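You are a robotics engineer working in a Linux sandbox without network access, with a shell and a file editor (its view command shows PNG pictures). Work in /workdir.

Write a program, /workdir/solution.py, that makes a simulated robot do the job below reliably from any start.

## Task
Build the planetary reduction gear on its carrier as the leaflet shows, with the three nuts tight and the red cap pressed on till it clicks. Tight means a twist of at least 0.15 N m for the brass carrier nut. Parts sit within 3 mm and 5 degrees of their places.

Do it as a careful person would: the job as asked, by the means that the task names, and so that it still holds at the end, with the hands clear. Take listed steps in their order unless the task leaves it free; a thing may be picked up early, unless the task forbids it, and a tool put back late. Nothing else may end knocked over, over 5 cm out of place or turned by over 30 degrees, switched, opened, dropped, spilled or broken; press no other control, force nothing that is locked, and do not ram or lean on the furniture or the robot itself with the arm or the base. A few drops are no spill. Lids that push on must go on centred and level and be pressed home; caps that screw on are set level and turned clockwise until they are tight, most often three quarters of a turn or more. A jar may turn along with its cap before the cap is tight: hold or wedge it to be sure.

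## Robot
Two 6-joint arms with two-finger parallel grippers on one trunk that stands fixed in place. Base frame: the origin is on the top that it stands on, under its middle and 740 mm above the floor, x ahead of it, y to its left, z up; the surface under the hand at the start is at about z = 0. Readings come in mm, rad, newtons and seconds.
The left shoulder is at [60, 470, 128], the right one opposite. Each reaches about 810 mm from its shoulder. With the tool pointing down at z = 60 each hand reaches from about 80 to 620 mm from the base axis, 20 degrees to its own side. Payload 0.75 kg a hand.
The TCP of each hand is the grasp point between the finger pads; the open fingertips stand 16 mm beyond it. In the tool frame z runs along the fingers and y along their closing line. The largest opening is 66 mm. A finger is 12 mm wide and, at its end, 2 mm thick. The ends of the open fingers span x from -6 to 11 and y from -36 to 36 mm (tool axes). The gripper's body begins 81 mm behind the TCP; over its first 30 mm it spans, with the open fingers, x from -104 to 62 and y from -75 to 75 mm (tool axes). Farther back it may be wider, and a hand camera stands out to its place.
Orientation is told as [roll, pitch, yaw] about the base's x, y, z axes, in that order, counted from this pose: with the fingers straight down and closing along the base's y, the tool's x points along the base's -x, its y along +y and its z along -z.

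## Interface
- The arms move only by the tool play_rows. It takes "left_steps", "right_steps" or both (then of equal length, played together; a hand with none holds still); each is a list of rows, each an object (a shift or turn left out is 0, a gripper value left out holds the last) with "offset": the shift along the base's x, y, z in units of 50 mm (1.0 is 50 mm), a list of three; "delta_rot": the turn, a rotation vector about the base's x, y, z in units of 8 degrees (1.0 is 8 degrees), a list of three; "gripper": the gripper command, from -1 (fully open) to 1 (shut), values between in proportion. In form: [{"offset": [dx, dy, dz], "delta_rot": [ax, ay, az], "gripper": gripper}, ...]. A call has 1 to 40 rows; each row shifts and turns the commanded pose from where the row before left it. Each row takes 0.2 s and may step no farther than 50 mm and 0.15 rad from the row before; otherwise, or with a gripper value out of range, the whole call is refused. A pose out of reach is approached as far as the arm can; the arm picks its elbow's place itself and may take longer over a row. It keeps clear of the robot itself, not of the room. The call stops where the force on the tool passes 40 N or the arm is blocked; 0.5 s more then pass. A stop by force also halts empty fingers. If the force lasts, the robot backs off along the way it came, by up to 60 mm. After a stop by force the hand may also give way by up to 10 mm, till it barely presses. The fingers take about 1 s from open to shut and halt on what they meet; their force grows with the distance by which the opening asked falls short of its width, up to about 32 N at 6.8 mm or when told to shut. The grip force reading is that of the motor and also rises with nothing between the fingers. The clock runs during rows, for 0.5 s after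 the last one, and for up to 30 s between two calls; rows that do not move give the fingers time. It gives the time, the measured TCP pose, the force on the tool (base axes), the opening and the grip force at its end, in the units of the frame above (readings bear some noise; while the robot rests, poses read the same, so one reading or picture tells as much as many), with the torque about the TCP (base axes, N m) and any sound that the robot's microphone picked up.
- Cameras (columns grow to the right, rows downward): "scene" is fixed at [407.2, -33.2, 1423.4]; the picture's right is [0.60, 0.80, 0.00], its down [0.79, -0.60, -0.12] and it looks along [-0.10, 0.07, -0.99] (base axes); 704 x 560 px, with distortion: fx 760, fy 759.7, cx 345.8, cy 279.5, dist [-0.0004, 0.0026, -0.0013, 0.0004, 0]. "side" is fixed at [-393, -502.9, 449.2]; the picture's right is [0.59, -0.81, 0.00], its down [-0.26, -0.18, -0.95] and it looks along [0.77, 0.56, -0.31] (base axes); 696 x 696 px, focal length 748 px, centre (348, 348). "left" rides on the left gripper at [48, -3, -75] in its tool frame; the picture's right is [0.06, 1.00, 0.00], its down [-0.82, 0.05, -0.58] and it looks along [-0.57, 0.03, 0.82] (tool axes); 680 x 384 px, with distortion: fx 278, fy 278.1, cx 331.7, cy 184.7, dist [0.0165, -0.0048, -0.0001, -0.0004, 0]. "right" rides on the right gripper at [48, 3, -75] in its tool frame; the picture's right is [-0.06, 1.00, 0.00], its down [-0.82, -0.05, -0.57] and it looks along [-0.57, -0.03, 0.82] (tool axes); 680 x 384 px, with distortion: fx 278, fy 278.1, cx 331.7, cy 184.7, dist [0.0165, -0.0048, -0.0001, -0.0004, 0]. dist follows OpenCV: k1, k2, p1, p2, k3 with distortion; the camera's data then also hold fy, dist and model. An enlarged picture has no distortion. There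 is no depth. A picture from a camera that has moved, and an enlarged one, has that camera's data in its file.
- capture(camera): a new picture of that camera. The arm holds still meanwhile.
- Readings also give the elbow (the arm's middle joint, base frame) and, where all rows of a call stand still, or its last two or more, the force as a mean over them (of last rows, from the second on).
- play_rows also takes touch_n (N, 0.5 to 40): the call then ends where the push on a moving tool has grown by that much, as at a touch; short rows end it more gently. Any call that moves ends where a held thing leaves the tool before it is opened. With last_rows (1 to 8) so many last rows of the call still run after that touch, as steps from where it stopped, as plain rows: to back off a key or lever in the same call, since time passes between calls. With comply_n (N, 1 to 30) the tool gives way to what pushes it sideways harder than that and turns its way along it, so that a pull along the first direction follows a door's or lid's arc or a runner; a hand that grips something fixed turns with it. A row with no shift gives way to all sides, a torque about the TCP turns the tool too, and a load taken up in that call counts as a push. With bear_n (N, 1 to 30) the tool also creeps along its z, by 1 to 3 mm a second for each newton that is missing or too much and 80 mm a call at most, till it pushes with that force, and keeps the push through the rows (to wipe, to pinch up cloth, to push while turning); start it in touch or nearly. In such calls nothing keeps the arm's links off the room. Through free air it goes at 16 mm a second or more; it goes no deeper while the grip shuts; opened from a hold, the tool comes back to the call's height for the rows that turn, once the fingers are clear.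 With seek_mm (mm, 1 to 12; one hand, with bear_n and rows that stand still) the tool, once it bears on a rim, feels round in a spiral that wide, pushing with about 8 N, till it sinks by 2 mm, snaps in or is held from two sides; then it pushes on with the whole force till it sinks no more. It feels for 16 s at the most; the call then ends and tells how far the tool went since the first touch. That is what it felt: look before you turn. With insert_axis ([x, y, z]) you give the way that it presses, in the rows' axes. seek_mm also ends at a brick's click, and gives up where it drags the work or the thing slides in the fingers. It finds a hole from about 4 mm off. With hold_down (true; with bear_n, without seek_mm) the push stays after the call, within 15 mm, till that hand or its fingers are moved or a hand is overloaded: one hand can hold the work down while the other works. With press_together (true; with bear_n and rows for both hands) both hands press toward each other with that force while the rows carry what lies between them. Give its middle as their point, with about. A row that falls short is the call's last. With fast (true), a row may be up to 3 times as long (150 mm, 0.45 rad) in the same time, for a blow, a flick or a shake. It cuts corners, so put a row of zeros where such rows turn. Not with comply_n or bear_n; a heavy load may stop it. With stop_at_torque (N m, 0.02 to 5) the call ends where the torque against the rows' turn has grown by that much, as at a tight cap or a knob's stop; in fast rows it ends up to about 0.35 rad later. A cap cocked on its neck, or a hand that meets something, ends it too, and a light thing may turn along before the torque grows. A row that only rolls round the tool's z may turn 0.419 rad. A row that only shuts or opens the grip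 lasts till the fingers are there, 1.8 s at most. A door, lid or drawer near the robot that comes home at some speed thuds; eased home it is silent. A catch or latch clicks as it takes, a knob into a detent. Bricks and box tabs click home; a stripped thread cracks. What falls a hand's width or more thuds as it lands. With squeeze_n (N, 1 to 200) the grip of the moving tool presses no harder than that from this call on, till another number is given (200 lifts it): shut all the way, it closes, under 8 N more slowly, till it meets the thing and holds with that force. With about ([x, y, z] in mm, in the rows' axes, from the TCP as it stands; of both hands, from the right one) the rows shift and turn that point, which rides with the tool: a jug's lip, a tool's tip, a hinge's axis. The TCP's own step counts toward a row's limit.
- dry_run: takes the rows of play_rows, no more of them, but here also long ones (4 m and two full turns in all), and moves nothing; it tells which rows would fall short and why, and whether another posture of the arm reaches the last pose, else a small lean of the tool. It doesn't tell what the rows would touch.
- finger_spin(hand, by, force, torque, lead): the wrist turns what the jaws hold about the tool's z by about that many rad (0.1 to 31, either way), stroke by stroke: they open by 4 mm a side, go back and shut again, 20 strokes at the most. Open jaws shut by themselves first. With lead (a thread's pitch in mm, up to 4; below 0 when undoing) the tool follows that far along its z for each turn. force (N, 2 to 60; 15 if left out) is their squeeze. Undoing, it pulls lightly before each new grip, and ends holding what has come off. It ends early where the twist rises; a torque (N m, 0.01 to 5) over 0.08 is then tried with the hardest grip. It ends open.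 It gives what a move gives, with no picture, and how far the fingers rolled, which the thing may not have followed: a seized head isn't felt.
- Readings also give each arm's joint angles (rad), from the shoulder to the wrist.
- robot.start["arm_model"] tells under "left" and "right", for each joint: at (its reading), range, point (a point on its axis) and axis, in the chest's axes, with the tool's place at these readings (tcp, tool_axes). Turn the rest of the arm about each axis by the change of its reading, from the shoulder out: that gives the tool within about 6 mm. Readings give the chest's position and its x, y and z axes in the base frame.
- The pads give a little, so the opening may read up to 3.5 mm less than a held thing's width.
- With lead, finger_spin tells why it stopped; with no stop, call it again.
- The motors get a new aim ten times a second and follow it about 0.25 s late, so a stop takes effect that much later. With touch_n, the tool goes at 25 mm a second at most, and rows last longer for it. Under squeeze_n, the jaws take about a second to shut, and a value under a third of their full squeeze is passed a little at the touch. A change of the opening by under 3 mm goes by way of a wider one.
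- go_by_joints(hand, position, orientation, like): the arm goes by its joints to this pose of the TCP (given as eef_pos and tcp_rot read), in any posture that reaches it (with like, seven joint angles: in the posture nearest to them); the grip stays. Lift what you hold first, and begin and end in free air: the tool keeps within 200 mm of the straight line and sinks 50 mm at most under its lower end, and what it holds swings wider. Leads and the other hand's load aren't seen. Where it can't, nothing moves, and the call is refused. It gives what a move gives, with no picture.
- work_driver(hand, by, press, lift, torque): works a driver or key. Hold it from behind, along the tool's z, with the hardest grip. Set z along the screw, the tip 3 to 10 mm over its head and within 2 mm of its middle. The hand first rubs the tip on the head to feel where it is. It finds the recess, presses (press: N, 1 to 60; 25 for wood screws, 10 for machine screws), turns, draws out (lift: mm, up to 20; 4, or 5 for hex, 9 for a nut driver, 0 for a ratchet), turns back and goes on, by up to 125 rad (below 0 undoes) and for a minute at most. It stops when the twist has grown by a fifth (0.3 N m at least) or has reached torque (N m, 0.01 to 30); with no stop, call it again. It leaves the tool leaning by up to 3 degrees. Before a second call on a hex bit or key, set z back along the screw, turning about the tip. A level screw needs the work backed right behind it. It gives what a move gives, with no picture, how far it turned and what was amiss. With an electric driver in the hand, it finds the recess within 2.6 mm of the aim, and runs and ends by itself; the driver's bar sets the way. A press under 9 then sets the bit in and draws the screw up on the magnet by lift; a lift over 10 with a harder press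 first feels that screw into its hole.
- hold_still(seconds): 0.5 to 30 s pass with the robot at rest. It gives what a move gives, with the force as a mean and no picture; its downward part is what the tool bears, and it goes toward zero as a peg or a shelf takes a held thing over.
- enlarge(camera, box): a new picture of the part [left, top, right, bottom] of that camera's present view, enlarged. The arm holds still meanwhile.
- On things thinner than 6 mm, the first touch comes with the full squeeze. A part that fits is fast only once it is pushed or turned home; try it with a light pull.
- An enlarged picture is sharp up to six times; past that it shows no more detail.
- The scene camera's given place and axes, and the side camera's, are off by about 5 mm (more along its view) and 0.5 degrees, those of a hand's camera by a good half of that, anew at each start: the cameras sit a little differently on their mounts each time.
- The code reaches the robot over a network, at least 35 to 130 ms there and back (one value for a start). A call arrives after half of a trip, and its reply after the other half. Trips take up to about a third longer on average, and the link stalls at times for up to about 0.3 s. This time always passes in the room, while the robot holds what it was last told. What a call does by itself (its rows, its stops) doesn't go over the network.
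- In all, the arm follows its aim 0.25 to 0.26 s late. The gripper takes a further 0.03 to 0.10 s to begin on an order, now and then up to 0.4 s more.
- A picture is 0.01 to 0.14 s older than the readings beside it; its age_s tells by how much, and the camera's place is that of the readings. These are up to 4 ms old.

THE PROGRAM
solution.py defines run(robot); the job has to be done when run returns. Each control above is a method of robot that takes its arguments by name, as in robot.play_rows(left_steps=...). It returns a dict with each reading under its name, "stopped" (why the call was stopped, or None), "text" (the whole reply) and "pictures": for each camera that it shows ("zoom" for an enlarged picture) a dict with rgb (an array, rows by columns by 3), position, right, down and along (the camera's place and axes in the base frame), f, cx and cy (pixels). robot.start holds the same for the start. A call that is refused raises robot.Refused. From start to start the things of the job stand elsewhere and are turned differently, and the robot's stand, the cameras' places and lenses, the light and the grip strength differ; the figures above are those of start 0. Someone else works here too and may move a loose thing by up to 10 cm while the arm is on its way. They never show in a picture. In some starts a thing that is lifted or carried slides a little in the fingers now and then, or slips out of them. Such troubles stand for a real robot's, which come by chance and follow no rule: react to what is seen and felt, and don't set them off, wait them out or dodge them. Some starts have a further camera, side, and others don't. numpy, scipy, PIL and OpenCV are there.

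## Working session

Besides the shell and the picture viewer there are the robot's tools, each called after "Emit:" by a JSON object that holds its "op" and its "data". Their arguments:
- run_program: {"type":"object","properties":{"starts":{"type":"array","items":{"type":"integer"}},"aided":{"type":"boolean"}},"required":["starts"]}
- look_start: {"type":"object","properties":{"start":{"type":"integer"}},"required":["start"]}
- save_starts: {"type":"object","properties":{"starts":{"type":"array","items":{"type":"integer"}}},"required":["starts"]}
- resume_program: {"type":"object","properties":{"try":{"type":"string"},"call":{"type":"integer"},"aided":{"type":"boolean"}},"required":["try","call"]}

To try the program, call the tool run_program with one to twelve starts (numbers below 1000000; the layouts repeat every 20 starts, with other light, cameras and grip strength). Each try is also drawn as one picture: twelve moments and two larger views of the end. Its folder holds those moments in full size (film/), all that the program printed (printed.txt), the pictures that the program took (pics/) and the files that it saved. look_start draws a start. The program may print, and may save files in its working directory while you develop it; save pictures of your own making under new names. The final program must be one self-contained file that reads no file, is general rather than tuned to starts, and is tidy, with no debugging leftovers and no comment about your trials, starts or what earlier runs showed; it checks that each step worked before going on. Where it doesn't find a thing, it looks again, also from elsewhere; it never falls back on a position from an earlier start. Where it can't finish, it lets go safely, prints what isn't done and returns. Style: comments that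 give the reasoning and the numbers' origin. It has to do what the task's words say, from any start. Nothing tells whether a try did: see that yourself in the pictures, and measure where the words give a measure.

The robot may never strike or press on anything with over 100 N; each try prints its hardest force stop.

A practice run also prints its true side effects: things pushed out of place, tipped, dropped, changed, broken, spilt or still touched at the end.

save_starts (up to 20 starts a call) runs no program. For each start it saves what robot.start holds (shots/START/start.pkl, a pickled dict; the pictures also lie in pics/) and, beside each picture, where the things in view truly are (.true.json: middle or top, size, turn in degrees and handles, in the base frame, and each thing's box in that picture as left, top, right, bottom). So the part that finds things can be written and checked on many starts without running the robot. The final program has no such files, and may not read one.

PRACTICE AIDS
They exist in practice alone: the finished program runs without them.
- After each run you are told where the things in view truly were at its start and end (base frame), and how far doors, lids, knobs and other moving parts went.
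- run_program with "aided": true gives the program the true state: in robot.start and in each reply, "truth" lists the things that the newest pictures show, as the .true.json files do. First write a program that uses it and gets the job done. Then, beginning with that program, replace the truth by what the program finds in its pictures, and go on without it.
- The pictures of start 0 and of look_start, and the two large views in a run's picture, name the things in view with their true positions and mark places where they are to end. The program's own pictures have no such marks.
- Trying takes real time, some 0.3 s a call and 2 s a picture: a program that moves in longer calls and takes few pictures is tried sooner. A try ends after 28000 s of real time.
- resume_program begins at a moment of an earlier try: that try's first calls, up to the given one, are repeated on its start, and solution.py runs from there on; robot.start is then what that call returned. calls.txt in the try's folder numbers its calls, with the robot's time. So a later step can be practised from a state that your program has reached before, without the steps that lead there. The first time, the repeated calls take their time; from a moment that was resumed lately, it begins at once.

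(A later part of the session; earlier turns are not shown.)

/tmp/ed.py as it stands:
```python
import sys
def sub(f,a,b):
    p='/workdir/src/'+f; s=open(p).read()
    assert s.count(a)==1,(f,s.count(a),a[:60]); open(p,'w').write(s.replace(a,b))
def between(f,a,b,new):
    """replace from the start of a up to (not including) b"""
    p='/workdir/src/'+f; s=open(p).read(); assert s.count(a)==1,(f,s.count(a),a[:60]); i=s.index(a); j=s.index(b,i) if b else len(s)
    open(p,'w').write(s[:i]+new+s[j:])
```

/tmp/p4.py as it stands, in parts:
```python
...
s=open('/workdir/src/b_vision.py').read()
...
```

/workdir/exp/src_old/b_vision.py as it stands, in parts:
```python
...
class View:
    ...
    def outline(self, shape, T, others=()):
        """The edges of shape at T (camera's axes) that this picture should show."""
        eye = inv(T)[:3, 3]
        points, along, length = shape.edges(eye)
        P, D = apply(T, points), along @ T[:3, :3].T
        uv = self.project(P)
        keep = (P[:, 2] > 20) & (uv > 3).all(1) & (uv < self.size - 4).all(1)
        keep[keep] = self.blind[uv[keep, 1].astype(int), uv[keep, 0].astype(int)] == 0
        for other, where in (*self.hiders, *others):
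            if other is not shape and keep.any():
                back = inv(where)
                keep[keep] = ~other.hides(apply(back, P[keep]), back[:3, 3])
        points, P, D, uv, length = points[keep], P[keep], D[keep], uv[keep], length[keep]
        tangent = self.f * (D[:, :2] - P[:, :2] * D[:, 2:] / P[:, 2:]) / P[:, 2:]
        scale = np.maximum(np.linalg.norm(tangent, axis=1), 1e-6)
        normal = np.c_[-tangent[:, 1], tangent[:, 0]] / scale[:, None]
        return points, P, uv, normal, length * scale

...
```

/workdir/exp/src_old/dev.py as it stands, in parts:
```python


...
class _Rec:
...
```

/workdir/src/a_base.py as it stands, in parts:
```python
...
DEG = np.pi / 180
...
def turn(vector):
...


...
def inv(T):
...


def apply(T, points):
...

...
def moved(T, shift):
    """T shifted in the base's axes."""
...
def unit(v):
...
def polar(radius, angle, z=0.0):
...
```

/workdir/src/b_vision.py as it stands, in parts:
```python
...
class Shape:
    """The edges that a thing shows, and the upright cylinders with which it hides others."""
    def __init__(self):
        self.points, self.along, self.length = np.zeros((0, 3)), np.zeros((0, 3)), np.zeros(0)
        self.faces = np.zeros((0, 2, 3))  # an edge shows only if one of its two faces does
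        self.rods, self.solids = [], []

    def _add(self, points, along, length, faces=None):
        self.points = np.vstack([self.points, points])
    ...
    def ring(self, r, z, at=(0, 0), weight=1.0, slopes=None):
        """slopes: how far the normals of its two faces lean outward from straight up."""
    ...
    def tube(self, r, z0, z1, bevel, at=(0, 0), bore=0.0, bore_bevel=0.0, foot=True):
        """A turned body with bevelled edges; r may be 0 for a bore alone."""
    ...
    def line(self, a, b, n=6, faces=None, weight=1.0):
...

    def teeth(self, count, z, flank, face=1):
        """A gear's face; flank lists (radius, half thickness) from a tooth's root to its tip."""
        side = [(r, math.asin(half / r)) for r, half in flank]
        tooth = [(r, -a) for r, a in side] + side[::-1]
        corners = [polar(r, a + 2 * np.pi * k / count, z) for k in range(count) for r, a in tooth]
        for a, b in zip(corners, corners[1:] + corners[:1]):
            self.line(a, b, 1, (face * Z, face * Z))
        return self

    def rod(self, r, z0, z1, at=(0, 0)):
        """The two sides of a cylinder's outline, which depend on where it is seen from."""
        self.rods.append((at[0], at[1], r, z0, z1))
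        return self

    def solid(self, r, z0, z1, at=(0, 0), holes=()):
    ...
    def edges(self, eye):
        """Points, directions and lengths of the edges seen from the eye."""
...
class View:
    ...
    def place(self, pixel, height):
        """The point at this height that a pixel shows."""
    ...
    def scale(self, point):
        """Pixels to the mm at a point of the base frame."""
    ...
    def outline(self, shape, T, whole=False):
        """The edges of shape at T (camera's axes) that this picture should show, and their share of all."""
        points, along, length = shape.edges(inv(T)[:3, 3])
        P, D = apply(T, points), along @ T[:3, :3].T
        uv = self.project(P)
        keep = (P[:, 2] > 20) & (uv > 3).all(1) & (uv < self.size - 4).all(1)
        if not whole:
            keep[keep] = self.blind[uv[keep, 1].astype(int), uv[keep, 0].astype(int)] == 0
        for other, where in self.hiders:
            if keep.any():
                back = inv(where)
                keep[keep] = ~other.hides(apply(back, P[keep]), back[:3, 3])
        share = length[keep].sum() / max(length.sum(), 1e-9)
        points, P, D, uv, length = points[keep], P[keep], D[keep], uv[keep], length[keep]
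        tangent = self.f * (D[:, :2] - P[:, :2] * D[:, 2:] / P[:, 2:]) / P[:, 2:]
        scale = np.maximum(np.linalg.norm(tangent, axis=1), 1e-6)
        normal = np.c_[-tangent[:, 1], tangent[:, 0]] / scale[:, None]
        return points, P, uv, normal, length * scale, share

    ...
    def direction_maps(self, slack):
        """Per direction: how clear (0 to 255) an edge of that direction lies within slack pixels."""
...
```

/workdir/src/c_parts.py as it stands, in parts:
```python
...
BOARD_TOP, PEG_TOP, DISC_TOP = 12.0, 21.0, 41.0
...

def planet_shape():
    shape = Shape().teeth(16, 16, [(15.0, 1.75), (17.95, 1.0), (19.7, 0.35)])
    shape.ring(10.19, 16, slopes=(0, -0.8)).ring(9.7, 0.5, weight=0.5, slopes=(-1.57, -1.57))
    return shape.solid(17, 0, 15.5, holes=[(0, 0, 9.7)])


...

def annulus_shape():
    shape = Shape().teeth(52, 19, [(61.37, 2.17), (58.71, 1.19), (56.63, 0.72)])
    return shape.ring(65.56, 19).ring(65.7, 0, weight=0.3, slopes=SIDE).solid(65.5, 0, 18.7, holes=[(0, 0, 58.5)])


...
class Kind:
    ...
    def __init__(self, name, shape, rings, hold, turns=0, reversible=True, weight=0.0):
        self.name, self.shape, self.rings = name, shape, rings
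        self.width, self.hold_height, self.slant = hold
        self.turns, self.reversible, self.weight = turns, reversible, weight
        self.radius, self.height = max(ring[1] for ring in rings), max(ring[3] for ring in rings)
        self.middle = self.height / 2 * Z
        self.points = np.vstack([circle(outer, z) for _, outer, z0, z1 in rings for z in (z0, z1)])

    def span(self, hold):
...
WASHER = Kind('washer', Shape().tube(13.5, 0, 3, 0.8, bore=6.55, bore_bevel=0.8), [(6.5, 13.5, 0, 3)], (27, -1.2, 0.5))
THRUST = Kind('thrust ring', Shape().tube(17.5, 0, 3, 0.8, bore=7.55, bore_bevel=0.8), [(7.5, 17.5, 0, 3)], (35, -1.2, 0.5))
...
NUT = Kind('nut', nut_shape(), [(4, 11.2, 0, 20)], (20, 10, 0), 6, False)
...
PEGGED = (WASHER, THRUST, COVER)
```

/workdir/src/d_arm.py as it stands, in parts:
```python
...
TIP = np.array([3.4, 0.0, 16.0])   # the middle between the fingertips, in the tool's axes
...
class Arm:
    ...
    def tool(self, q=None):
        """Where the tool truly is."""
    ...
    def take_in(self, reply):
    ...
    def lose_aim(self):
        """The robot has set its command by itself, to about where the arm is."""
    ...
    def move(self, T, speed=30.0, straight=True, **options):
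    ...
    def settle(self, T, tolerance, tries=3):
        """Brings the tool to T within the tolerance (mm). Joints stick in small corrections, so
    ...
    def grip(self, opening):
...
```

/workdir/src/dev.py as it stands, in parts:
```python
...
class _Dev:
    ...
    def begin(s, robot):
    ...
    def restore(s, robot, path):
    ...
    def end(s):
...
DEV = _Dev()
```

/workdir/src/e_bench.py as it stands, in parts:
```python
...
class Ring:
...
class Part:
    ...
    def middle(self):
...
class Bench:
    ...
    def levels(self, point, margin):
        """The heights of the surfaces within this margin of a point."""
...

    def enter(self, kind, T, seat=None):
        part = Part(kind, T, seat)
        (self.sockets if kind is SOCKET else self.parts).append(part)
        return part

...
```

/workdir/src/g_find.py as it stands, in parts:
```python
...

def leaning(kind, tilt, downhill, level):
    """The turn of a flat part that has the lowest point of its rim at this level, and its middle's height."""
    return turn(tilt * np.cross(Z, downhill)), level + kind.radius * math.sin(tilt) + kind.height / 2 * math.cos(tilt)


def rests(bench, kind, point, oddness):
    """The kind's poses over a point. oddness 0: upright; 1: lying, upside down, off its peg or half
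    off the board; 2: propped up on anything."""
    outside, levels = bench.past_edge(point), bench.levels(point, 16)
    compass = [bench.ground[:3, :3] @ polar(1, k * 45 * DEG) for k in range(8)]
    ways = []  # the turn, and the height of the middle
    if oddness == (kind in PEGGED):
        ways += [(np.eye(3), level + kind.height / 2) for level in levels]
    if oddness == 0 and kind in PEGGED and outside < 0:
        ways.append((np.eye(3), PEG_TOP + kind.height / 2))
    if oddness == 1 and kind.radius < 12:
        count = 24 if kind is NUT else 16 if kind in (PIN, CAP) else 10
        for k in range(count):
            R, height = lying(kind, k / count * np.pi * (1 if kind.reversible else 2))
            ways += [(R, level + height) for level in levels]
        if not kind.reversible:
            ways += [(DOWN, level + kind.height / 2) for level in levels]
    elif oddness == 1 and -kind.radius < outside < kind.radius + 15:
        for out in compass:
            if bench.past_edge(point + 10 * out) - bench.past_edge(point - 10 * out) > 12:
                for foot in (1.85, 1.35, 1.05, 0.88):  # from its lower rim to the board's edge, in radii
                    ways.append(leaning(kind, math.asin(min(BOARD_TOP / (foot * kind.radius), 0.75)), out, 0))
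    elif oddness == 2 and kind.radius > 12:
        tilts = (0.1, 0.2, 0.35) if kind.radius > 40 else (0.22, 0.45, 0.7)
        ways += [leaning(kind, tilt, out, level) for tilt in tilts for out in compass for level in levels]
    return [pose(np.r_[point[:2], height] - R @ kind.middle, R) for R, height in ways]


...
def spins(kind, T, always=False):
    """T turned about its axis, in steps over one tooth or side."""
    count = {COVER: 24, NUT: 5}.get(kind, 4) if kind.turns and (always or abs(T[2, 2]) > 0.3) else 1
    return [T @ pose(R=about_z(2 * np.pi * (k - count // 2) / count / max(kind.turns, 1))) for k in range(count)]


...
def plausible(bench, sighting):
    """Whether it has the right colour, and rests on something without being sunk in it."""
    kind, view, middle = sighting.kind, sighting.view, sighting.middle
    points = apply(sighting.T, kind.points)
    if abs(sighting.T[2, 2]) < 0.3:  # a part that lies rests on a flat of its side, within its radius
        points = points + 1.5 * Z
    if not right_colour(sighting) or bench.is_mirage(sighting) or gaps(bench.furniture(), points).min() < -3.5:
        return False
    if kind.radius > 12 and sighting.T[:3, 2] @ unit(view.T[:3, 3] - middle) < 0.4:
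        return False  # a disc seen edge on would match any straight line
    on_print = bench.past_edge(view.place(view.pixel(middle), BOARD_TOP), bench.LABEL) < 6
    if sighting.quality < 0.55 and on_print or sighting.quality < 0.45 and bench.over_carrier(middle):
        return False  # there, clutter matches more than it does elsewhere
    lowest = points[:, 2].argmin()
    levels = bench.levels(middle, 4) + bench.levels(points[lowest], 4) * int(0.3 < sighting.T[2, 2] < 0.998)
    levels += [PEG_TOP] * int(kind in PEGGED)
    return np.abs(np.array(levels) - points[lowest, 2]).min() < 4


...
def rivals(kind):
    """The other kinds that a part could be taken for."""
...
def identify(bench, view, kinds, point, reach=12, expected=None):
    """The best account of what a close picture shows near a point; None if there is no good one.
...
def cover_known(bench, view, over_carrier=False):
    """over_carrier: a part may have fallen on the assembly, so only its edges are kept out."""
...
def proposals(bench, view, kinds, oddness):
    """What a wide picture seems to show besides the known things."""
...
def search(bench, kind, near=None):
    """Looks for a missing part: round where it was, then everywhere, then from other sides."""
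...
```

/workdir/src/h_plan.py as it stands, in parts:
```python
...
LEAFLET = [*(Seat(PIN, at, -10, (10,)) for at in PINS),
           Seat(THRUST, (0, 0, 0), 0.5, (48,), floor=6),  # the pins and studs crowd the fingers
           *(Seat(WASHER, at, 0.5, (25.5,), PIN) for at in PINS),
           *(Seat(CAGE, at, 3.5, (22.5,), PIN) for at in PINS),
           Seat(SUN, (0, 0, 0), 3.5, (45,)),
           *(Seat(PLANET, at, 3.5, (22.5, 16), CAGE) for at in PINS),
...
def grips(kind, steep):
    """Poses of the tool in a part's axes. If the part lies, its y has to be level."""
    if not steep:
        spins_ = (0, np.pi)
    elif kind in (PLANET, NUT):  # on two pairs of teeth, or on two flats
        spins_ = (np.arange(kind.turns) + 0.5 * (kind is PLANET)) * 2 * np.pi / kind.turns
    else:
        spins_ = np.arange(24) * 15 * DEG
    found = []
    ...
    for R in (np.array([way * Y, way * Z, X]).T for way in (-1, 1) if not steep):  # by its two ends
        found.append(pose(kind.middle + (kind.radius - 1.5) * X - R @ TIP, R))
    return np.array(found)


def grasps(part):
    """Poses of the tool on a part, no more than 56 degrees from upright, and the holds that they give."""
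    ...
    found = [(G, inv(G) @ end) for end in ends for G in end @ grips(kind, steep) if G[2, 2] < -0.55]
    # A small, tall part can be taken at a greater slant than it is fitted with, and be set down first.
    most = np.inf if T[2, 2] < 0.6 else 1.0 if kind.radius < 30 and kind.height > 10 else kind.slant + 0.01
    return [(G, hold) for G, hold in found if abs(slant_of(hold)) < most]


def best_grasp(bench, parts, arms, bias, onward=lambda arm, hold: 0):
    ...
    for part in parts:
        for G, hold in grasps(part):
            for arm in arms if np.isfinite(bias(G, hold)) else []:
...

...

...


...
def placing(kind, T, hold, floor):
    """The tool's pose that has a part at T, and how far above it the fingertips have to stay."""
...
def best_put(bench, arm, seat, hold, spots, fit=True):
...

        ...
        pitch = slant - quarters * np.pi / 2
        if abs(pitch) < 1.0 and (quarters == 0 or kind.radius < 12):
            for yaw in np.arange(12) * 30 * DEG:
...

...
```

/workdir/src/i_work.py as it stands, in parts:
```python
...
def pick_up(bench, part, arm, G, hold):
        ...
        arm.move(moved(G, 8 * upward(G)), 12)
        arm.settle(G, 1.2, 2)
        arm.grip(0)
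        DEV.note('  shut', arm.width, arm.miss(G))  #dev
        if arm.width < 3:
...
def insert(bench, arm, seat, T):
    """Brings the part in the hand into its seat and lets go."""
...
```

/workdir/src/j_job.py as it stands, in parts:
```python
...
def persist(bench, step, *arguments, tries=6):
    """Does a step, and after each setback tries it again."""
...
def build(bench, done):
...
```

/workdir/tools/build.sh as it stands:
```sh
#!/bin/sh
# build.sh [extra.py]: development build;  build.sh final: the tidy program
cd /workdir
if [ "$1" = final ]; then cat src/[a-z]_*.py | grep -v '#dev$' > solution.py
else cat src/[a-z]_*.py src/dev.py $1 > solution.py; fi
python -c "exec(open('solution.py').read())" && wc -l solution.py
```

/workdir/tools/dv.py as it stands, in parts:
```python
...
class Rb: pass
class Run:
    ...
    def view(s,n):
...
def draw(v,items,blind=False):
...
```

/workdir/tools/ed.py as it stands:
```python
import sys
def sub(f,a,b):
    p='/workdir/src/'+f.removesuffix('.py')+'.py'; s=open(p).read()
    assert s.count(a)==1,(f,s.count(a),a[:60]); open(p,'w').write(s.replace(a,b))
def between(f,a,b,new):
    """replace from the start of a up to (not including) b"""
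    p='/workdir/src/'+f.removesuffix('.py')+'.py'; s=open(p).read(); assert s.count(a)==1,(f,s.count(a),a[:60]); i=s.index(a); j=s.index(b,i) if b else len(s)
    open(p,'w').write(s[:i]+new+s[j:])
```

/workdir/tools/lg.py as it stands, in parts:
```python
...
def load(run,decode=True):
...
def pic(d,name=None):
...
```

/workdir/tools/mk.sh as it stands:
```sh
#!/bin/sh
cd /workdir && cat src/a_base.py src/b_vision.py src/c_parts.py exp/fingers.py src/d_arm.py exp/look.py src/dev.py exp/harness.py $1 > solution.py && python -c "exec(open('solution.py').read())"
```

View /workdir/view/a.png

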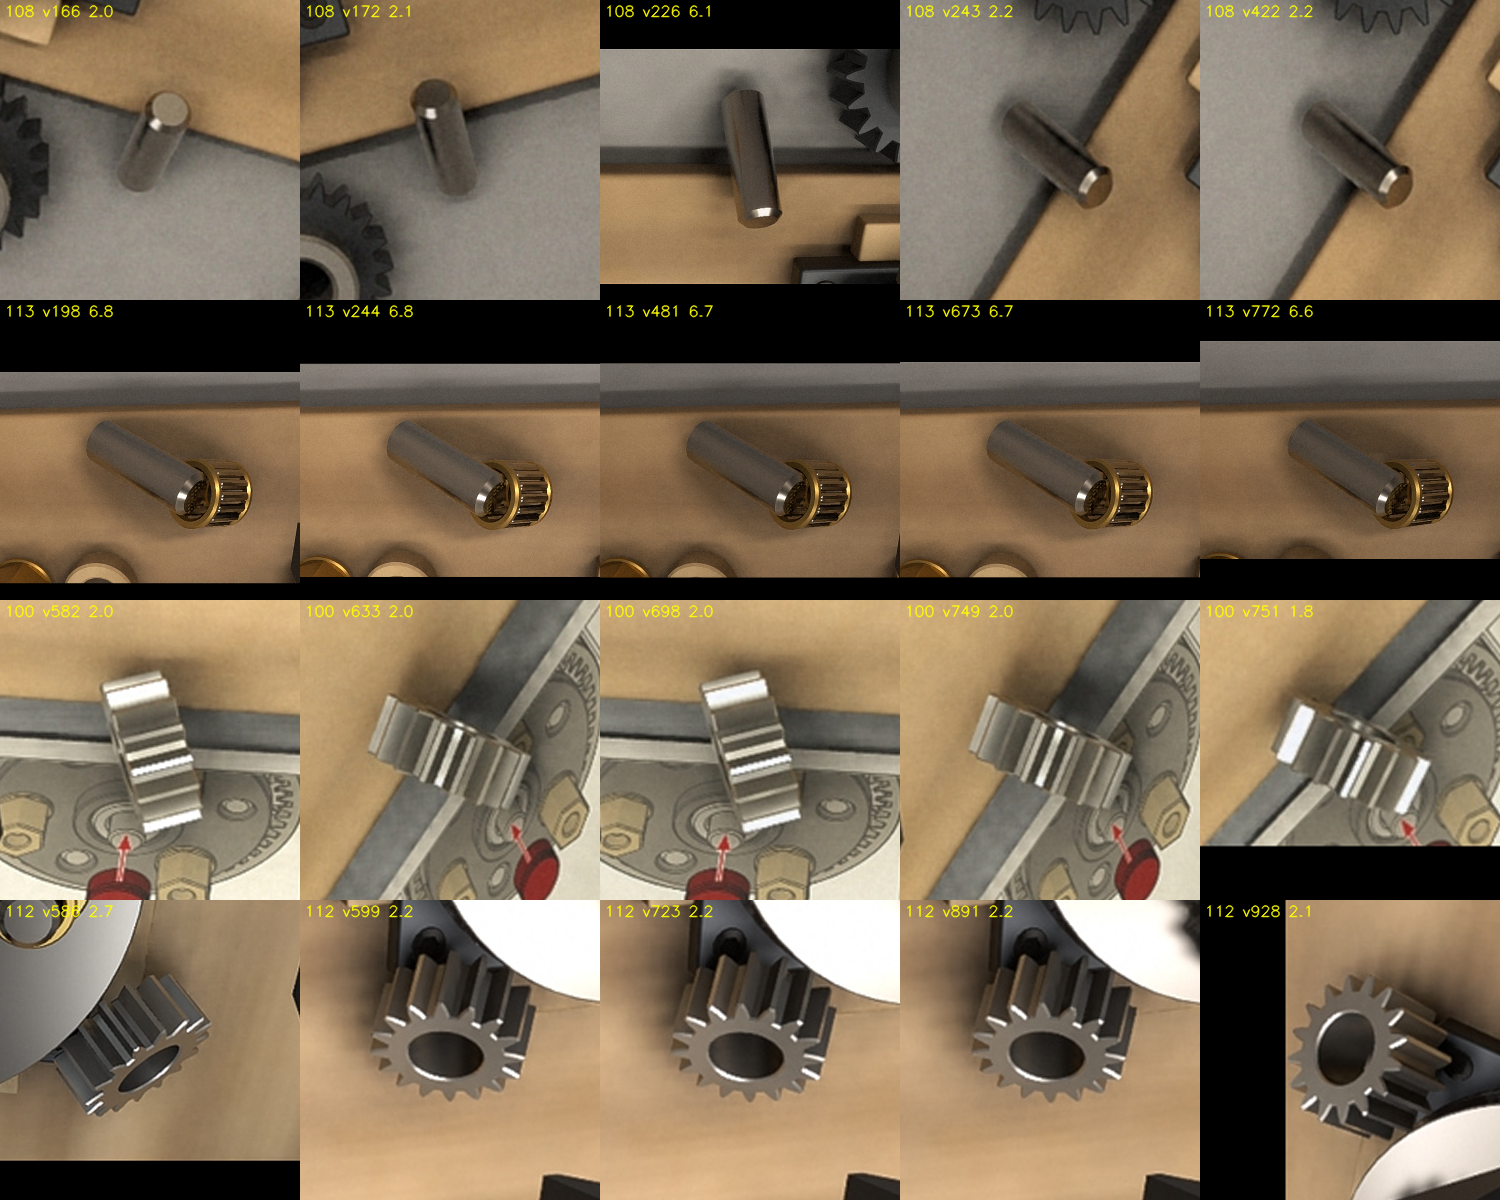

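```bash
cd /workdir; grep -l "held thing left" runs/0*/out.txt | while read f; do echo $f $(grep -B30 -m1 "held thing left" $f | grep "grasp" | tail -1 | cut -d' ' -f3-5) $(grep -c "STOPPED.*held thing left" $f); done; echo; grep -h -B3 -A3 "SETBACK.*no longer where" runs/01[2-8]*/out.txt | grep "SETBACK.*no longer" | sort -k3 | awk '{print $4}' | uniq -c; sed -n 222,226p runs/019_start103/calls.txt | cut -c1-150
```

```text
runs/011_start24/out.txt 0
runs/013_start0/out.txt right pin 0.27 1
runs/013_start4/out.txt 3
runs/017_start41/out.txt left nut 0.12 1
runs/018_start75/out.txt left cover 0.94 1
runs/018_start77/out.txt left nut 0.12 1

      2 cage
      1 cap
      1 nut
      1 pin
      3 planet
222 424.1 s play_rows
223 427.3 s play_rows
224 428.7 s play_rows
225 429.6 s play_rows
226 430.6 s play_rows
```

```bash
cd /workdir; cp -r src /workdir/src_018; cat > /tmp/e2.py <<'EOF'
import sys; sys.path.insert(0,'tools')
from ed import *
f='h_plan'
sub(f,"def grasps(part):","def grasps(bench, part):")
sub(f,"""    # A small, tall part can be taken""","""    floor = bench.floor_under(part)
    if floor is not None:  # the fingertips can get no lower than a flat ring, so they must be nearly level
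        lifts = [(G, hold, placing(kind, G @ hold, hold, floor)[1]) for G, hold in found]
        found = [(moved(G, lift * Z), inv(moved(G, lift * Z)) @ G @ hold) for G, hold, lift in lifts if not lift or G[2, 2] < -0.98]
    # A small, tall part can be taken""")
sub(f,"in grasps(part):","in grasps(bench, part):")
f='e_bench'
sub(f,"""    def enter(self, kind""","""    def floor_under(self, part):
        \"\"\"The height of the surface right under a flat ring; None for other parts, and for one on its peg.\"\"\"
        near = [level for level in self.levels(part.middle, part.kind.radius) if -1 < part.middle[2] - level < 5]
        return max(near) if near and part.kind in (WASHER, THRUST) else None

    def enter(self, kind""")
f='i_work'
sub(f,"""        arm.settle(G, 1.2, 2)
        arm.grip(0)
""","""        if bench.floor_under(part) is None:
            arm.settle(G, 1.2, 2)
        else:  # only touch puts the fingertips low enough
            arm.settle(moved(G, 4 * Z), 1.2, 2)
            arm.move(moved(G, -2.5 * Z), 4, free=False)
        arm.grip(0)
""")
EOF
python /tmp/e2.py
cat > /tmp/x_resume.py <<'EOF'

# ---- development only: goes on from a call of an earlier run, right after a drop ----
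import os as _os, glob as _glob, re as _re
def run(robot):
    name, call = RESUME[int(_os.getcwd().split('start')[1].split('_')[0])]
    folder = '/workdir/runs/' + name
    first = _pk.load(open(folder + '/log.pkl', 'rb'))['r']; now = robot.start
    for p in first['pictures'].values(): p['rgb'] = cv2.imdecode(p['rgb'], 1)[..., ::-1]
    class Plain:
        start = first; Refused = robot.Refused
        def __getattr__(s, n, r=robot): return getattr(r, n)
    robot = DEV.begin(Plain()); robot.n = call
    path = [f for f in sorted(_glob.glob(folder + '/state*.pkl')) if _pk.load(open(f, 'rb'))['n'] <= call][-1]
    bench, done = DEV.restore(robot, path); n0 = _pk.load(open(path, 'rb'))['n']
    for arm in bench.arms: arm.take_in(now); arm.lose_aim(); arm.load = 0
    lines = [l for l in open(folder + '/out.txt') if n0 <= int(l.split()[0]) <= call]
    kind = LEAFLET[len(done)].kind
    plan_ = [l for l in lines if ' plan ' in l][0]; at = np.array(_re.search(r'\[(.*)\]', plan_)[1].split(), float)
    part = min((p for p in bench.parts if p.kind is kind and not p.seat), key=lambda p: np.linalg.norm(p.middle - at))
    bench.parts.remove(part)
    if kind in PEGGED and abs(part.T[2, 3] - PEG_TOP) < 3: bench.pegs.append(Ring(part.T, 0, 0.72 * kind.radius, BOARD_TOP - PEG_TOP, 0))
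    bench.active = [a for a in bench.arms if a.side == [l for l in lines if ' grasp ' in l][-1].split()[2]][0]
    bench.lost.append((kind, apply(bench.active.tool(), TIP)))
    del LEAFLET[len(done) + STEPS:]
    try:
        persist(bench, recover); build(bench, done); print('done')
    except Trouble as trouble: print('Stopped', trouble)
    persist(bench, clear_hands, tries=3); DEV.end()
STEPS = 1
RESUME = {103: ('019_start103', 224), 110: ('019_start110', 219), 117: ('019_start117', 286), 108: ('019_start108', 161), 113: ('019_start113', 188), 100: ('019_start100', 543), 112: ('019_start112', 580)}
EOF
tools/build.sh /tmp/x_resume.py
```

```text
2467 solution.py
```

Emit:
{"op": "resume_program", "data": {"try": "019_start103", "call": 224}}

```text
start 103: the program ran to its end; ended at 484 s after 32 calls; force stops 0; side effects: none; picture: runs/020_start103/film.png
truly, at the start (base frame, mm): planet pin middle [459.0, -216.0, 30.0], turned 15.0 degrees; brass planet washer middle [345.0, -5.0, 23.0], turned -90.0 degrees; needle roller cage middle [280.0, 413.0, 20.0], turned 119.0 degrees; planet gear middle [250.0, 508.0, 17.0], turned -10.0 degrees; planet pin middle [325.0, -191.0, 30.0], turned -110.0 degrees; brass planet washer middle [345.0, -63.0, 23.0], turned -90.0 degrees; needle roller cage middle [368.0, 227.0, 20.0], turned 119.0 degrees; planet gear middle [220.0, 377.0, 18.0], turned 15.0 degrees; planet pin middle [564.0, -109.0, 18.0], turned 143.0 degrees; brass planet washer middle [345.0, -121.0, 23.0], turned -90.0 degrees; needle roller cage middle [403.0, 59.0, 20.0], turned -176.0 degrees; planet gear middle [213.0, 289.0, 15.0], turned -95.0 degrees; copper thrust ring middle [470.0, 85.0, 23.0], turned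 -90.0 degrees; sun gear middle [455.0, 171.0, 29.0], turned 29.0 degrees; annulus gear middle [447.0, 330.0, 22.0], turned -90.0 degrees; carrier cover middle [453.0, -35.0, 30.0], turned -90.0 degrees
truly, at the end (base frame, mm): planet pin middle [289.0, 165.0, 50.0], turned 30.0 degrees; brass planet washer middle [345.0, -5.0, 23.0], turned -90.0 degrees; needle roller cage middle [280.0, 413.0, 20.0], turned 119.0 degrees; planet gear middle [250.0, 508.0, 16.0], turned -10.0 degrees; planet pin middle [351.0, 130.0, 50.0], turned 157.0 degrees; brass planet washer middle [345.0, -63.0, 23.0], turned -90.0 degrees; needle roller cage middle [368.0, 227.0, 20.0], turned 119.0 degrees; planet gear middle [220.0, 377.0, 18.0], turned 15.0 degrees; planet pin middle [289.0, 95.0, 50.0], turned 3.0 degrees; brass planet washer middle [345.0, -121.0, 23.0], turned -90.0 degrees; needle roller cage middle [403.0, 59.0, 20.0], turned -176.0 degrees; planet gear middle [213.0, 289.0, 15.0], turned -95.0 degrees; copper thrust ring middle [310.0, 130.0, 44.0], turned 75.0 degrees; sun gear middle [455.0, 171.0, 29.0], turned 29.0 degrees; annulus gear middle [447.0, 330.0, 22.0], turned -90.0 degrees; carrier cover middle [453.0, -35.0, 30.0], turned -90.0 degrees
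done
calls 256 clock 483.5 wall 51
```

```bash
cd /workdir; cut -c1-180 runs/020_start103/out.txt
```

```text
231 enter v231 thrust ring [416.3  87.3  20.9] t0 q0.64 s0.71 w7.6
231 ==== step 3 thrust ring clock 435.8 wall 7 cpu 2
231 plan thrust ring 3.78 [416.29  87.33  20.95] left
233 identify v233 thrust ring [419.4  86.7  12.7] t0 q0.62 s0.69 w7.3
233 grasp left thrust ring 2.4 49 tilt 0.34 slant -0.0 [-0.8   0.9   0.97 -0.01  1.3  -1.36]
236   settle [ 0.44  0.24 -0.19]
238   shut 32.8 [ 0.41 -1.15 -0.49]
240 insert left thrust ring tilt 0.33 [-0.93  0.46  1.4  -0.01  1.32  2.25] [-0.29 -0.43  0.27]
241   hold v241 thrust ring 0.56 0.46 0.5 [ 0.05 -0.21  0.23 -0.66  0.12 -0.  ]
242   carrier v242 0.68 0.48 [-0.21  0.12 -0.03 -0.09 -0.   -0.01]
243   settle [ 0.12  1.03 -0.27]
244   settle [-0.61 -0.58  0.31]
245   settle [ 0.91 -0.67  0.18]
246   settle [ 0.52  0.33 -0.1 ] gave up
247   stage 44.5 0 [0.4  0.12 0.79]
248   stage 34.79 0 [0.08 0.2  0.89]
249   stage 25.07 0 [-0.03  0.29  0.16]
250   stage 15.36 0 [-0.16  0.17  0.58]
251   stage 5.65 0 [-0.08 -0.04  0.86]
255   carrier v255 0.7 0.65 [-0.38 -0.06  0.16 -0.19  0.04  0.05]
255 confirm v255 thrust ring 0.63 0.74 1 [ 0.01  0.72 -0.98  0.7  -0.91 -0.  ]
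256 ==== end clock 483.5 wall 51 cpu 4
```

```bash
cd /workdir; cat > /tmp/s3.py <<'EOF'
exec(open('/workdir/tools/dv.py').read())
import re, time
def bench_at(R, call):
    """The bench as it was known right after a drop."""
    f=f'/workdir/runs/{R.name}/'
    r=Rb(); r.start=dict(R.L[0]['r']); r.start['pictures']={n:pic(R.L[0],n) for n in R.L[0]['r']['pictures']}
    path=[p for p in sorted(glob.glob(f+'state*.pkl')) if pickle.load(open(p,'rb'))['n']<=call][-1]
    b,done=DEV.restore(r,path); n0=pickle.load(open(path,'rb'))['n']
    lines=[l for l in open(f+'out.txt') if n0<=int(l.split()[0])<=call]; kind=LEAFLET[len(done)].kind
    at=np.array(re.search(r'\[(.*)\]',[l for l in lines if ' plan ' in l][0])[1].split(),float)
    part=min((p for p in b.parts if p.kind is kind and not p.seat),key=lambda p:np.linalg.norm(p.middle-at)); b.parts.remove(part)
    if kind in PEGGED and abs(part.T[2,3]-PEG_TOP)<3: b.pegs.append(Ring(part.T,0,0.72*kind.radius,BOARD_TOP-PEG_TOP,0))
    return b,kind
EOF
cat > /tmp/u1.py <<'EOF'
exec(open('/tmp/s3.py').read())
rows=[]
for name,call,ns in (('019_start108',161,(166,168)),('019_start113',188,(193,195)),('019_start100',543,(582,633)),('019_start112',580,(599,723))):
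    R=Run(name); b,kind=bench_at(R,call); row=[]
    for n in ns:
        v=R.view(n); cover_known(b,v,True); p=v.place(v.size/2,15); scale=v.scale(p)
        window=(2*int(13*scale)+1,)*2
        am=np.sort([cv2.blur(np.float32(l>90),window) for l in v.direction_maps(2)],axis=0)[2]*scale
        e=v.direction_maps(2).max(0)>90
        img=v.rgb.copy(); img[v.blind>0]//=3; img[e]=img[e]//2+np.array([0,110,0],np.uint8)
        for lev,c in ((0.012,(0,0,255)),(0.05,(255,255,0)),(0.15,(255,0,0))):
            cv2.drawContours(img,cv2.findContours(np.uint8(am>lev),cv2.RETR_LIST,cv2.CHAIN_APPROX_NONE)[0],-1,c,1)
        row.append(img)
    rows.append(np.hstack(row))
cv2.imwrite('/workdir/view/a.png',np.vstack(rows)[...,::-1])
EOF
python /tmp/u1.py
```

```text
(no output)
```

View /workdir/view/a.png

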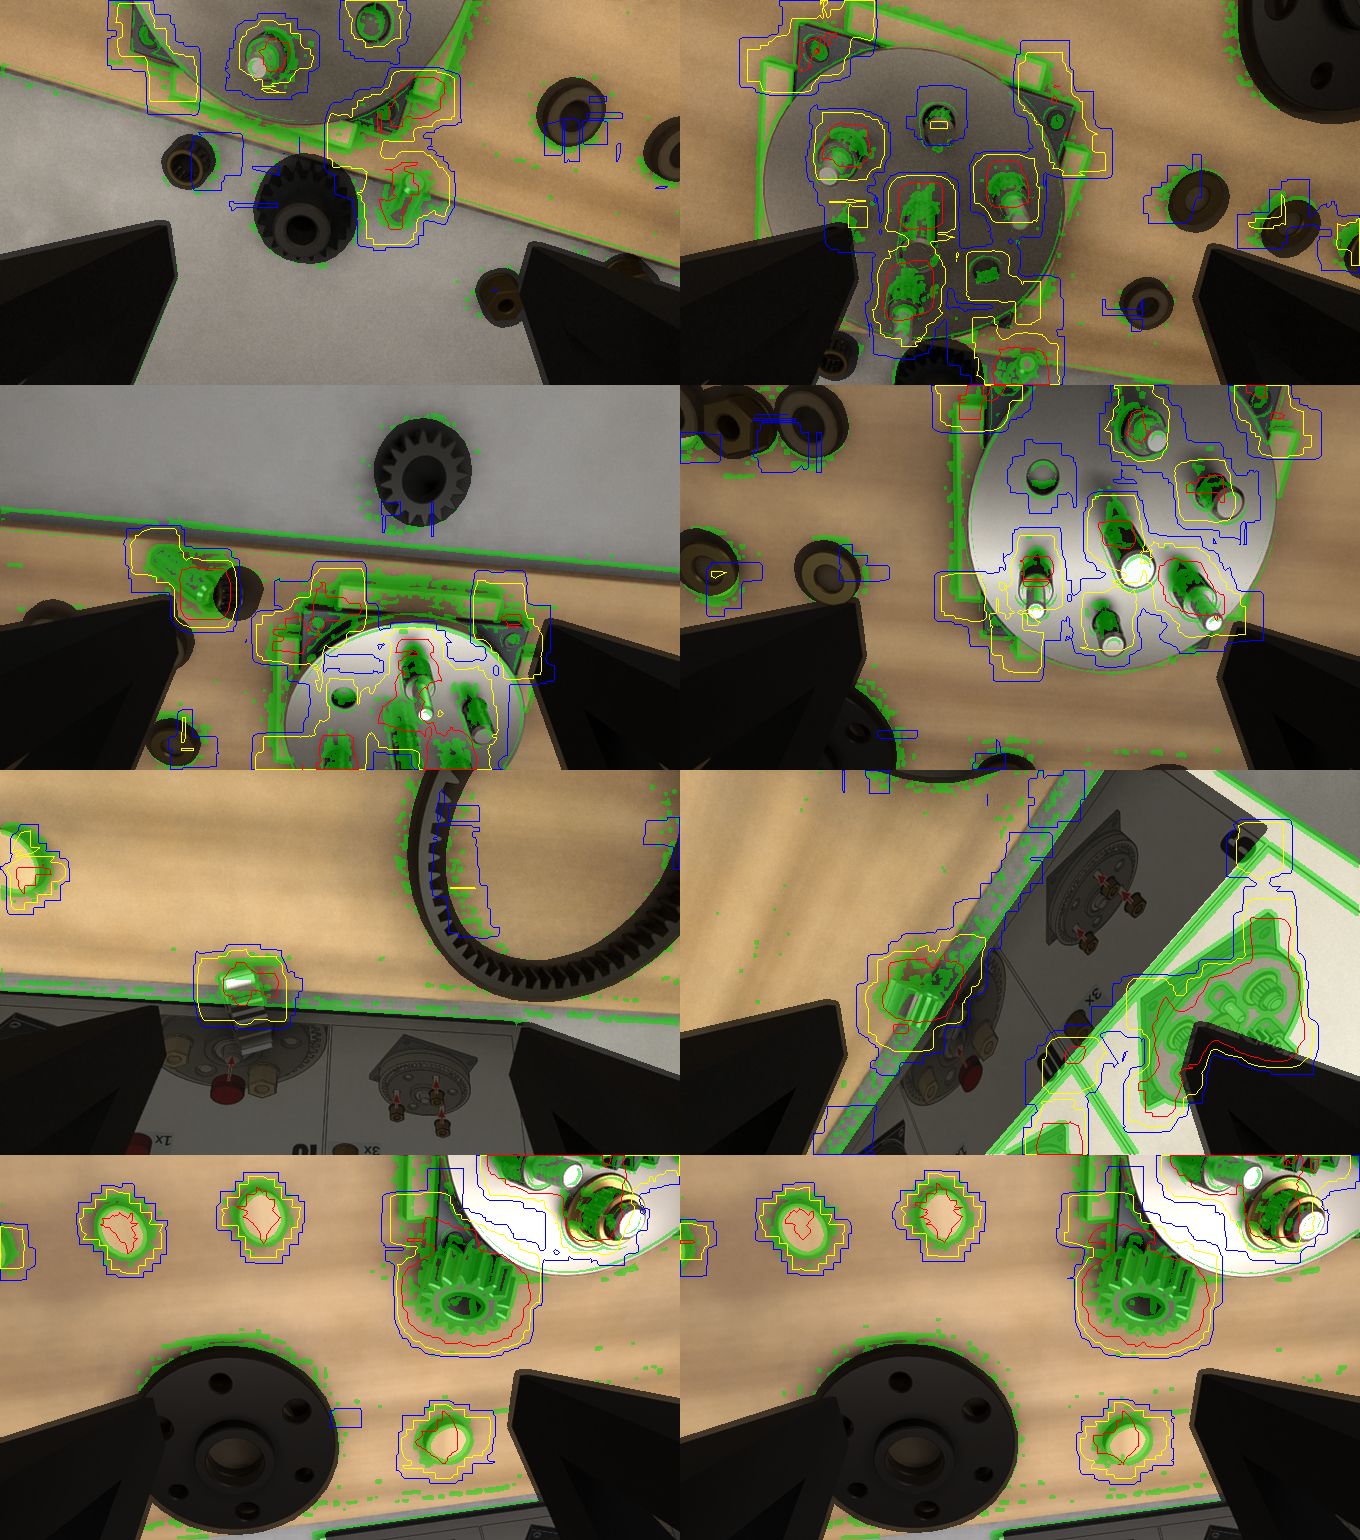

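```bash
cd /workdir; cat > /tmp/e3.py <<'EOF'
import sys; sys.path.insert(0,'tools')
from ed import *
f='b_vision'
sub(f,"""        self.rods, self.solids = [], []
""","""        self.rods, self.solids = [], []
        self.side_on = self               # what it shows when it is seen from far off its axis
""")
between(f,"    def teeth(self","    def rod(self",'''    def teeth(self, count, z, flank, walls=False):
        """A gear's face; flank lists (radius, half thickness) from a tooth's root to its tip.
        walls: also what shows only from the side, the other face and the teeth's ridges."""
        side = [(r, math.asin(half / r)) for r, half in flank]
        tooth = [(r, -a) for r, a in side] + side[::-1]
        corners = [polar(r, a + 2 * np.pi * k / count) for k in range(count) for r, a in tooth]
        for a, b in zip(corners, corners[1:] + corners[:1]):
            wall = unit(np.cross(b - a, Z))
            self.line(a + z * Z, b + z * Z, 1, (Z, wall if walls else Z))
            if walls:
                self.line(a, b, 1, (-Z, wall))
        for tip in (polar(flank[-1][0], 2 * np.pi * k / count) for k in range(count) if walls):
            self.line(tip, tip + z * Z)
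        return self

''')
sub(f,"""        points, along, length = shape.edges(inv(T)[:3, 3])
""","""        eye = inv(T)[:3, 3]
        points, along, length = (shape if unit(eye)[2] > 0.55 else shape.side_on).edges(eye)
""")
f='c_parts'
between(f,"def planet_shape","def annulus_shape",'''def gear_shape(count, flank, body):
    """body adds all but the teeth."""
    shape = body(Shape().teeth(count, 16, flank))
    shape.side_on = body(Shape().teeth(count, 16, flank, walls=True))
    return shape


def planet_shape():
    def body(shape):
        shape.ring(10.19, 16, slopes=(0, -0.8)).ring(9.7, 0.5, weight=0.5, slopes=(-1.57, -1.57))
        return shape.ring(10.19, 0, slopes=(np.pi, np.pi)).solid(17, 0, 15.5, holes=[(0, 0, 9.7)])

    return gear_shape(16, [(15.0, 1.75), (17.95, 1.0), (19.7, 0.35)], body)


def sun_shape():
    def body(shape):
        shape.tube(14, 16, 34.2, 1.2, bore=7.5, bore_bevel=1.2, foot=False)
        return shape.ring(7.5, 0, slopes=(np.pi, np.pi)).solid(21.5, 0, 15.5, holes=[(0, 0, 7.5)])

    return gear_shape(20, [(19.5, 1.77), (22.0, 1.13), (24.25, 0.45)], body)


''')
sub(f,"""        self.middle = self.height / 2 * Z
""","""        self.middle = self.height / 2 * Z
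        self.stubby = self.radius < 2 * self.height  # it can lie on its side, and be turned up from there
""")
f='g_find'
between(f,"def leaning(","def rests(",'''def leaning(kind, tilt, downhill, level):
    """The turn of a tilted part that has its lowest point at this level, and its middle's height."""
    R = turn(tilt * np.cross(Z, downhill))
    return R, level - ((kind.points - kind.middle) @ R[2]).min()


''')
sub(f,"""    elif oddness == 2 and kind.radius > 12:
        tilts = (0.1, 0.2, 0.35) if kind.radius > 40 else (0.22, 0.45, 0.7)
        ways += [leaning(kind, tilt, out, level) for tilt in tilts for out in compass for level in levels]
""","""    elif oddness == 2:
        for tilt in (0.1, 0.2, 0.35, 0.5) if kind.radius > 40 else np.arange(1, 7 if kind.reversible else 11) * 15 * DEG:
            count = max(8, int(22 * math.sin(tilt)))
            ways += [leaning(kind, tilt, polar(1, 2 * np.pi * k / count), level) for k in range(count) for level in levels]
""")
sub(f,"(always or abs(T[2, 2]) > 0.3)","(always or abs(T[2, 2]) > 0.3 or kind is not NUT)")
sub(f,"if kind.radius > 12 and sighting.T[:3, 2]","if not kind.stubby and sighting.T[:3, 2]")
f='h_plan'
sub(f,"kind.middle + (kind.radius - 1.5) * X","kind.middle + min(kind.radius - 1.5, 12) * X")
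sub(f,"1.0 if kind.radius < 30 and kind.height > 10 else","1.0 if kind.stubby else")
sub(f,"# A small, tall part can be taken","# A stubby part can be taken")
sub(f,"(quarters == 0 or kind.radius < 12)","(quarters == 0 or kind.stubby)")
EOF
python /tmp/e3.py; cat > /tmp/u2.py <<'EOF'
exec(open('/tmp/s3.py').read())
rows=[]
for name,call,ns,true in (('019_start108',161,(166,168,226),(220,54,15)),('019_start113',188,(193,195,198),(187,-38,26)),('019_start100',543,(582,633,751),(480,188,30)),('019_start112',580,(586,599,928),(331,33,31))):
    R=Run(name); b,kind=bench_at(R,call); row=[]
    for n in ns:
        v=R.view(n); b.leaflet_width=1; cover_known(b,v,True); b.leaflet_width=420; t0=time.time()
        if v.scale(true)>4: found=[s for s in [identify(b,v,[kind]+rivals(kind),np.array(true)+(3,4,0))] if s]
        else: found=sorted(proposals(b,v,[kind],2),key=lambda s:-s.worth)
        print(name,n,'%.1fs'%(time.time()-t0),len(found),*['\n    %s %s t%d q%.2f s%.2f sh%.2f w%.1f'%(s.kind.name,np.round(s.middle-true,1),math.acos(s.T[2,2])/DEG,s.quality,s.score,s.share,s.worth) for s in found[:3]])
        row.append(draw(v,[(s.kind.shape,s.T,'') for s in found[:1]]))
    rows.append(np.hstack(row))
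cv2.imwrite('/workdir/view/a.png',np.vstack(rows)[...,::-1])
EOF
python /tmp/u2.py
```

```text
019_start108 166 9.8s 5 
    pin [2.1 0.6 1.4] t47 q0.51 s0.55 sh1.00 w2.3 
    pin [ 5.6  2.8 12.5] t45 q0.41 s0.48 sh1.00 w1.4 
    pin [ 7.2  3.2 15.7] t16 q0.34 s0.37 sh1.00 w0.6
019_start108 168 18.8s 8 
    pin [3.  2.7 1.6] t47 q0.38 s0.45 sh0.87 w0.4 
    pin [114.7 146.    2.9] t95 q0.29 s0.57 sh0.73 w0.1 
    pin [114.7 146.    2.7] t84 q0.28 s0.57 sh0.73 w0.1
019_start108 226 7.2s 1 
    pin [ 2.4  0.5 -0.5] t48 q0.39 s0.45 sh1.00 w1.5
019_start113 193 15.9s 2 
    pin [ 5.6 -2.3  2.2] t56 q0.37 s0.49 sh0.95 w0.5 
    pin [ 9.4 -5.3 -8.1] t89 q0.35 s0.43 sh0.89 w0.1
019_start113 195 16.3s 1 
    pin [53.5 49.3 -4.6] t86 q0.29 s0.58 sh0.78 w0.0
019_start113 198 8.1s 0
019_start100 582 14.2s 4 
    planet [ 3.  -0.7 -8.4] t73 q0.49 s0.56 sh1.00 w2.4 
    planet [ -6.1 129.6  -8.2] t66 q0.23 s0.45 sh0.75 w-1.3 
    planet [ -6.1 103.8  -8.4] t66 q0.24 s0.48 sh0.99 w-1.6
019_start100 633 17.1s 5 
    planet [-11.9  -2.1   4.3] t63 q0.26 s0.38 sh1.00 w-1.4 
    planet [   3.4 -101.6   -7.7] t81 q0.20 s0.37 sh0.71 w-1.9 
    planet [ 61.7 156.5 -10. ] t92 q0.20 s0.40 sh0.89 w-2.1
019_start100 751 24.4s 9 
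    planet [ 4.  -4.  -4.7] t64 q0.40 s0.49 sh1.00 w0.6 
    planet [-12.3 122.5   3.4] t64 q0.29 s0.57 sh0.86 w-0.5 
    planet [ 4.4 -5.2 -4.8] t59 q0.32 s0.42 sh1.00 w-1.1
019_start112 586 39.7s 4 
    planet [-8.   5.1  3. ] t60 q0.43 s0.55 sh1.00 w2.5 
    planet [-8.   5.1  2.9] t60 q0.41 s0.53 sh1.00 w1.8 
    planet [-5.6  2.7  2.7] t43 q0.31 s0.52 sh0.99 w1.0
019_start112 599 23.6s 10 
    planet [-4.5  0.4 -2.1] t42 q0.54 s0.61 sh1.00 w3.8 
    planet [-5.8 -0.8  1.2] t43 q0.50 s0.58 sh1.00 w3.2 
    planet [ 7.2 -3.1  1.3] t72 q0.43 s0.49 sh1.00 w1.6
019_start112 928 36.8s 4 
    planet [ 7.  -1.2  1.6] t71 q0.49 s0.54 sh0.98 w1.6 
    planet [-7.8 -0.7  1.4] t51 q0.27 s0.38 sh1.00 w-0.5 
    planet [ 2.9  1.9 -2.8] t25 q0.24 s0.32 sh0.73 w-1.6
```

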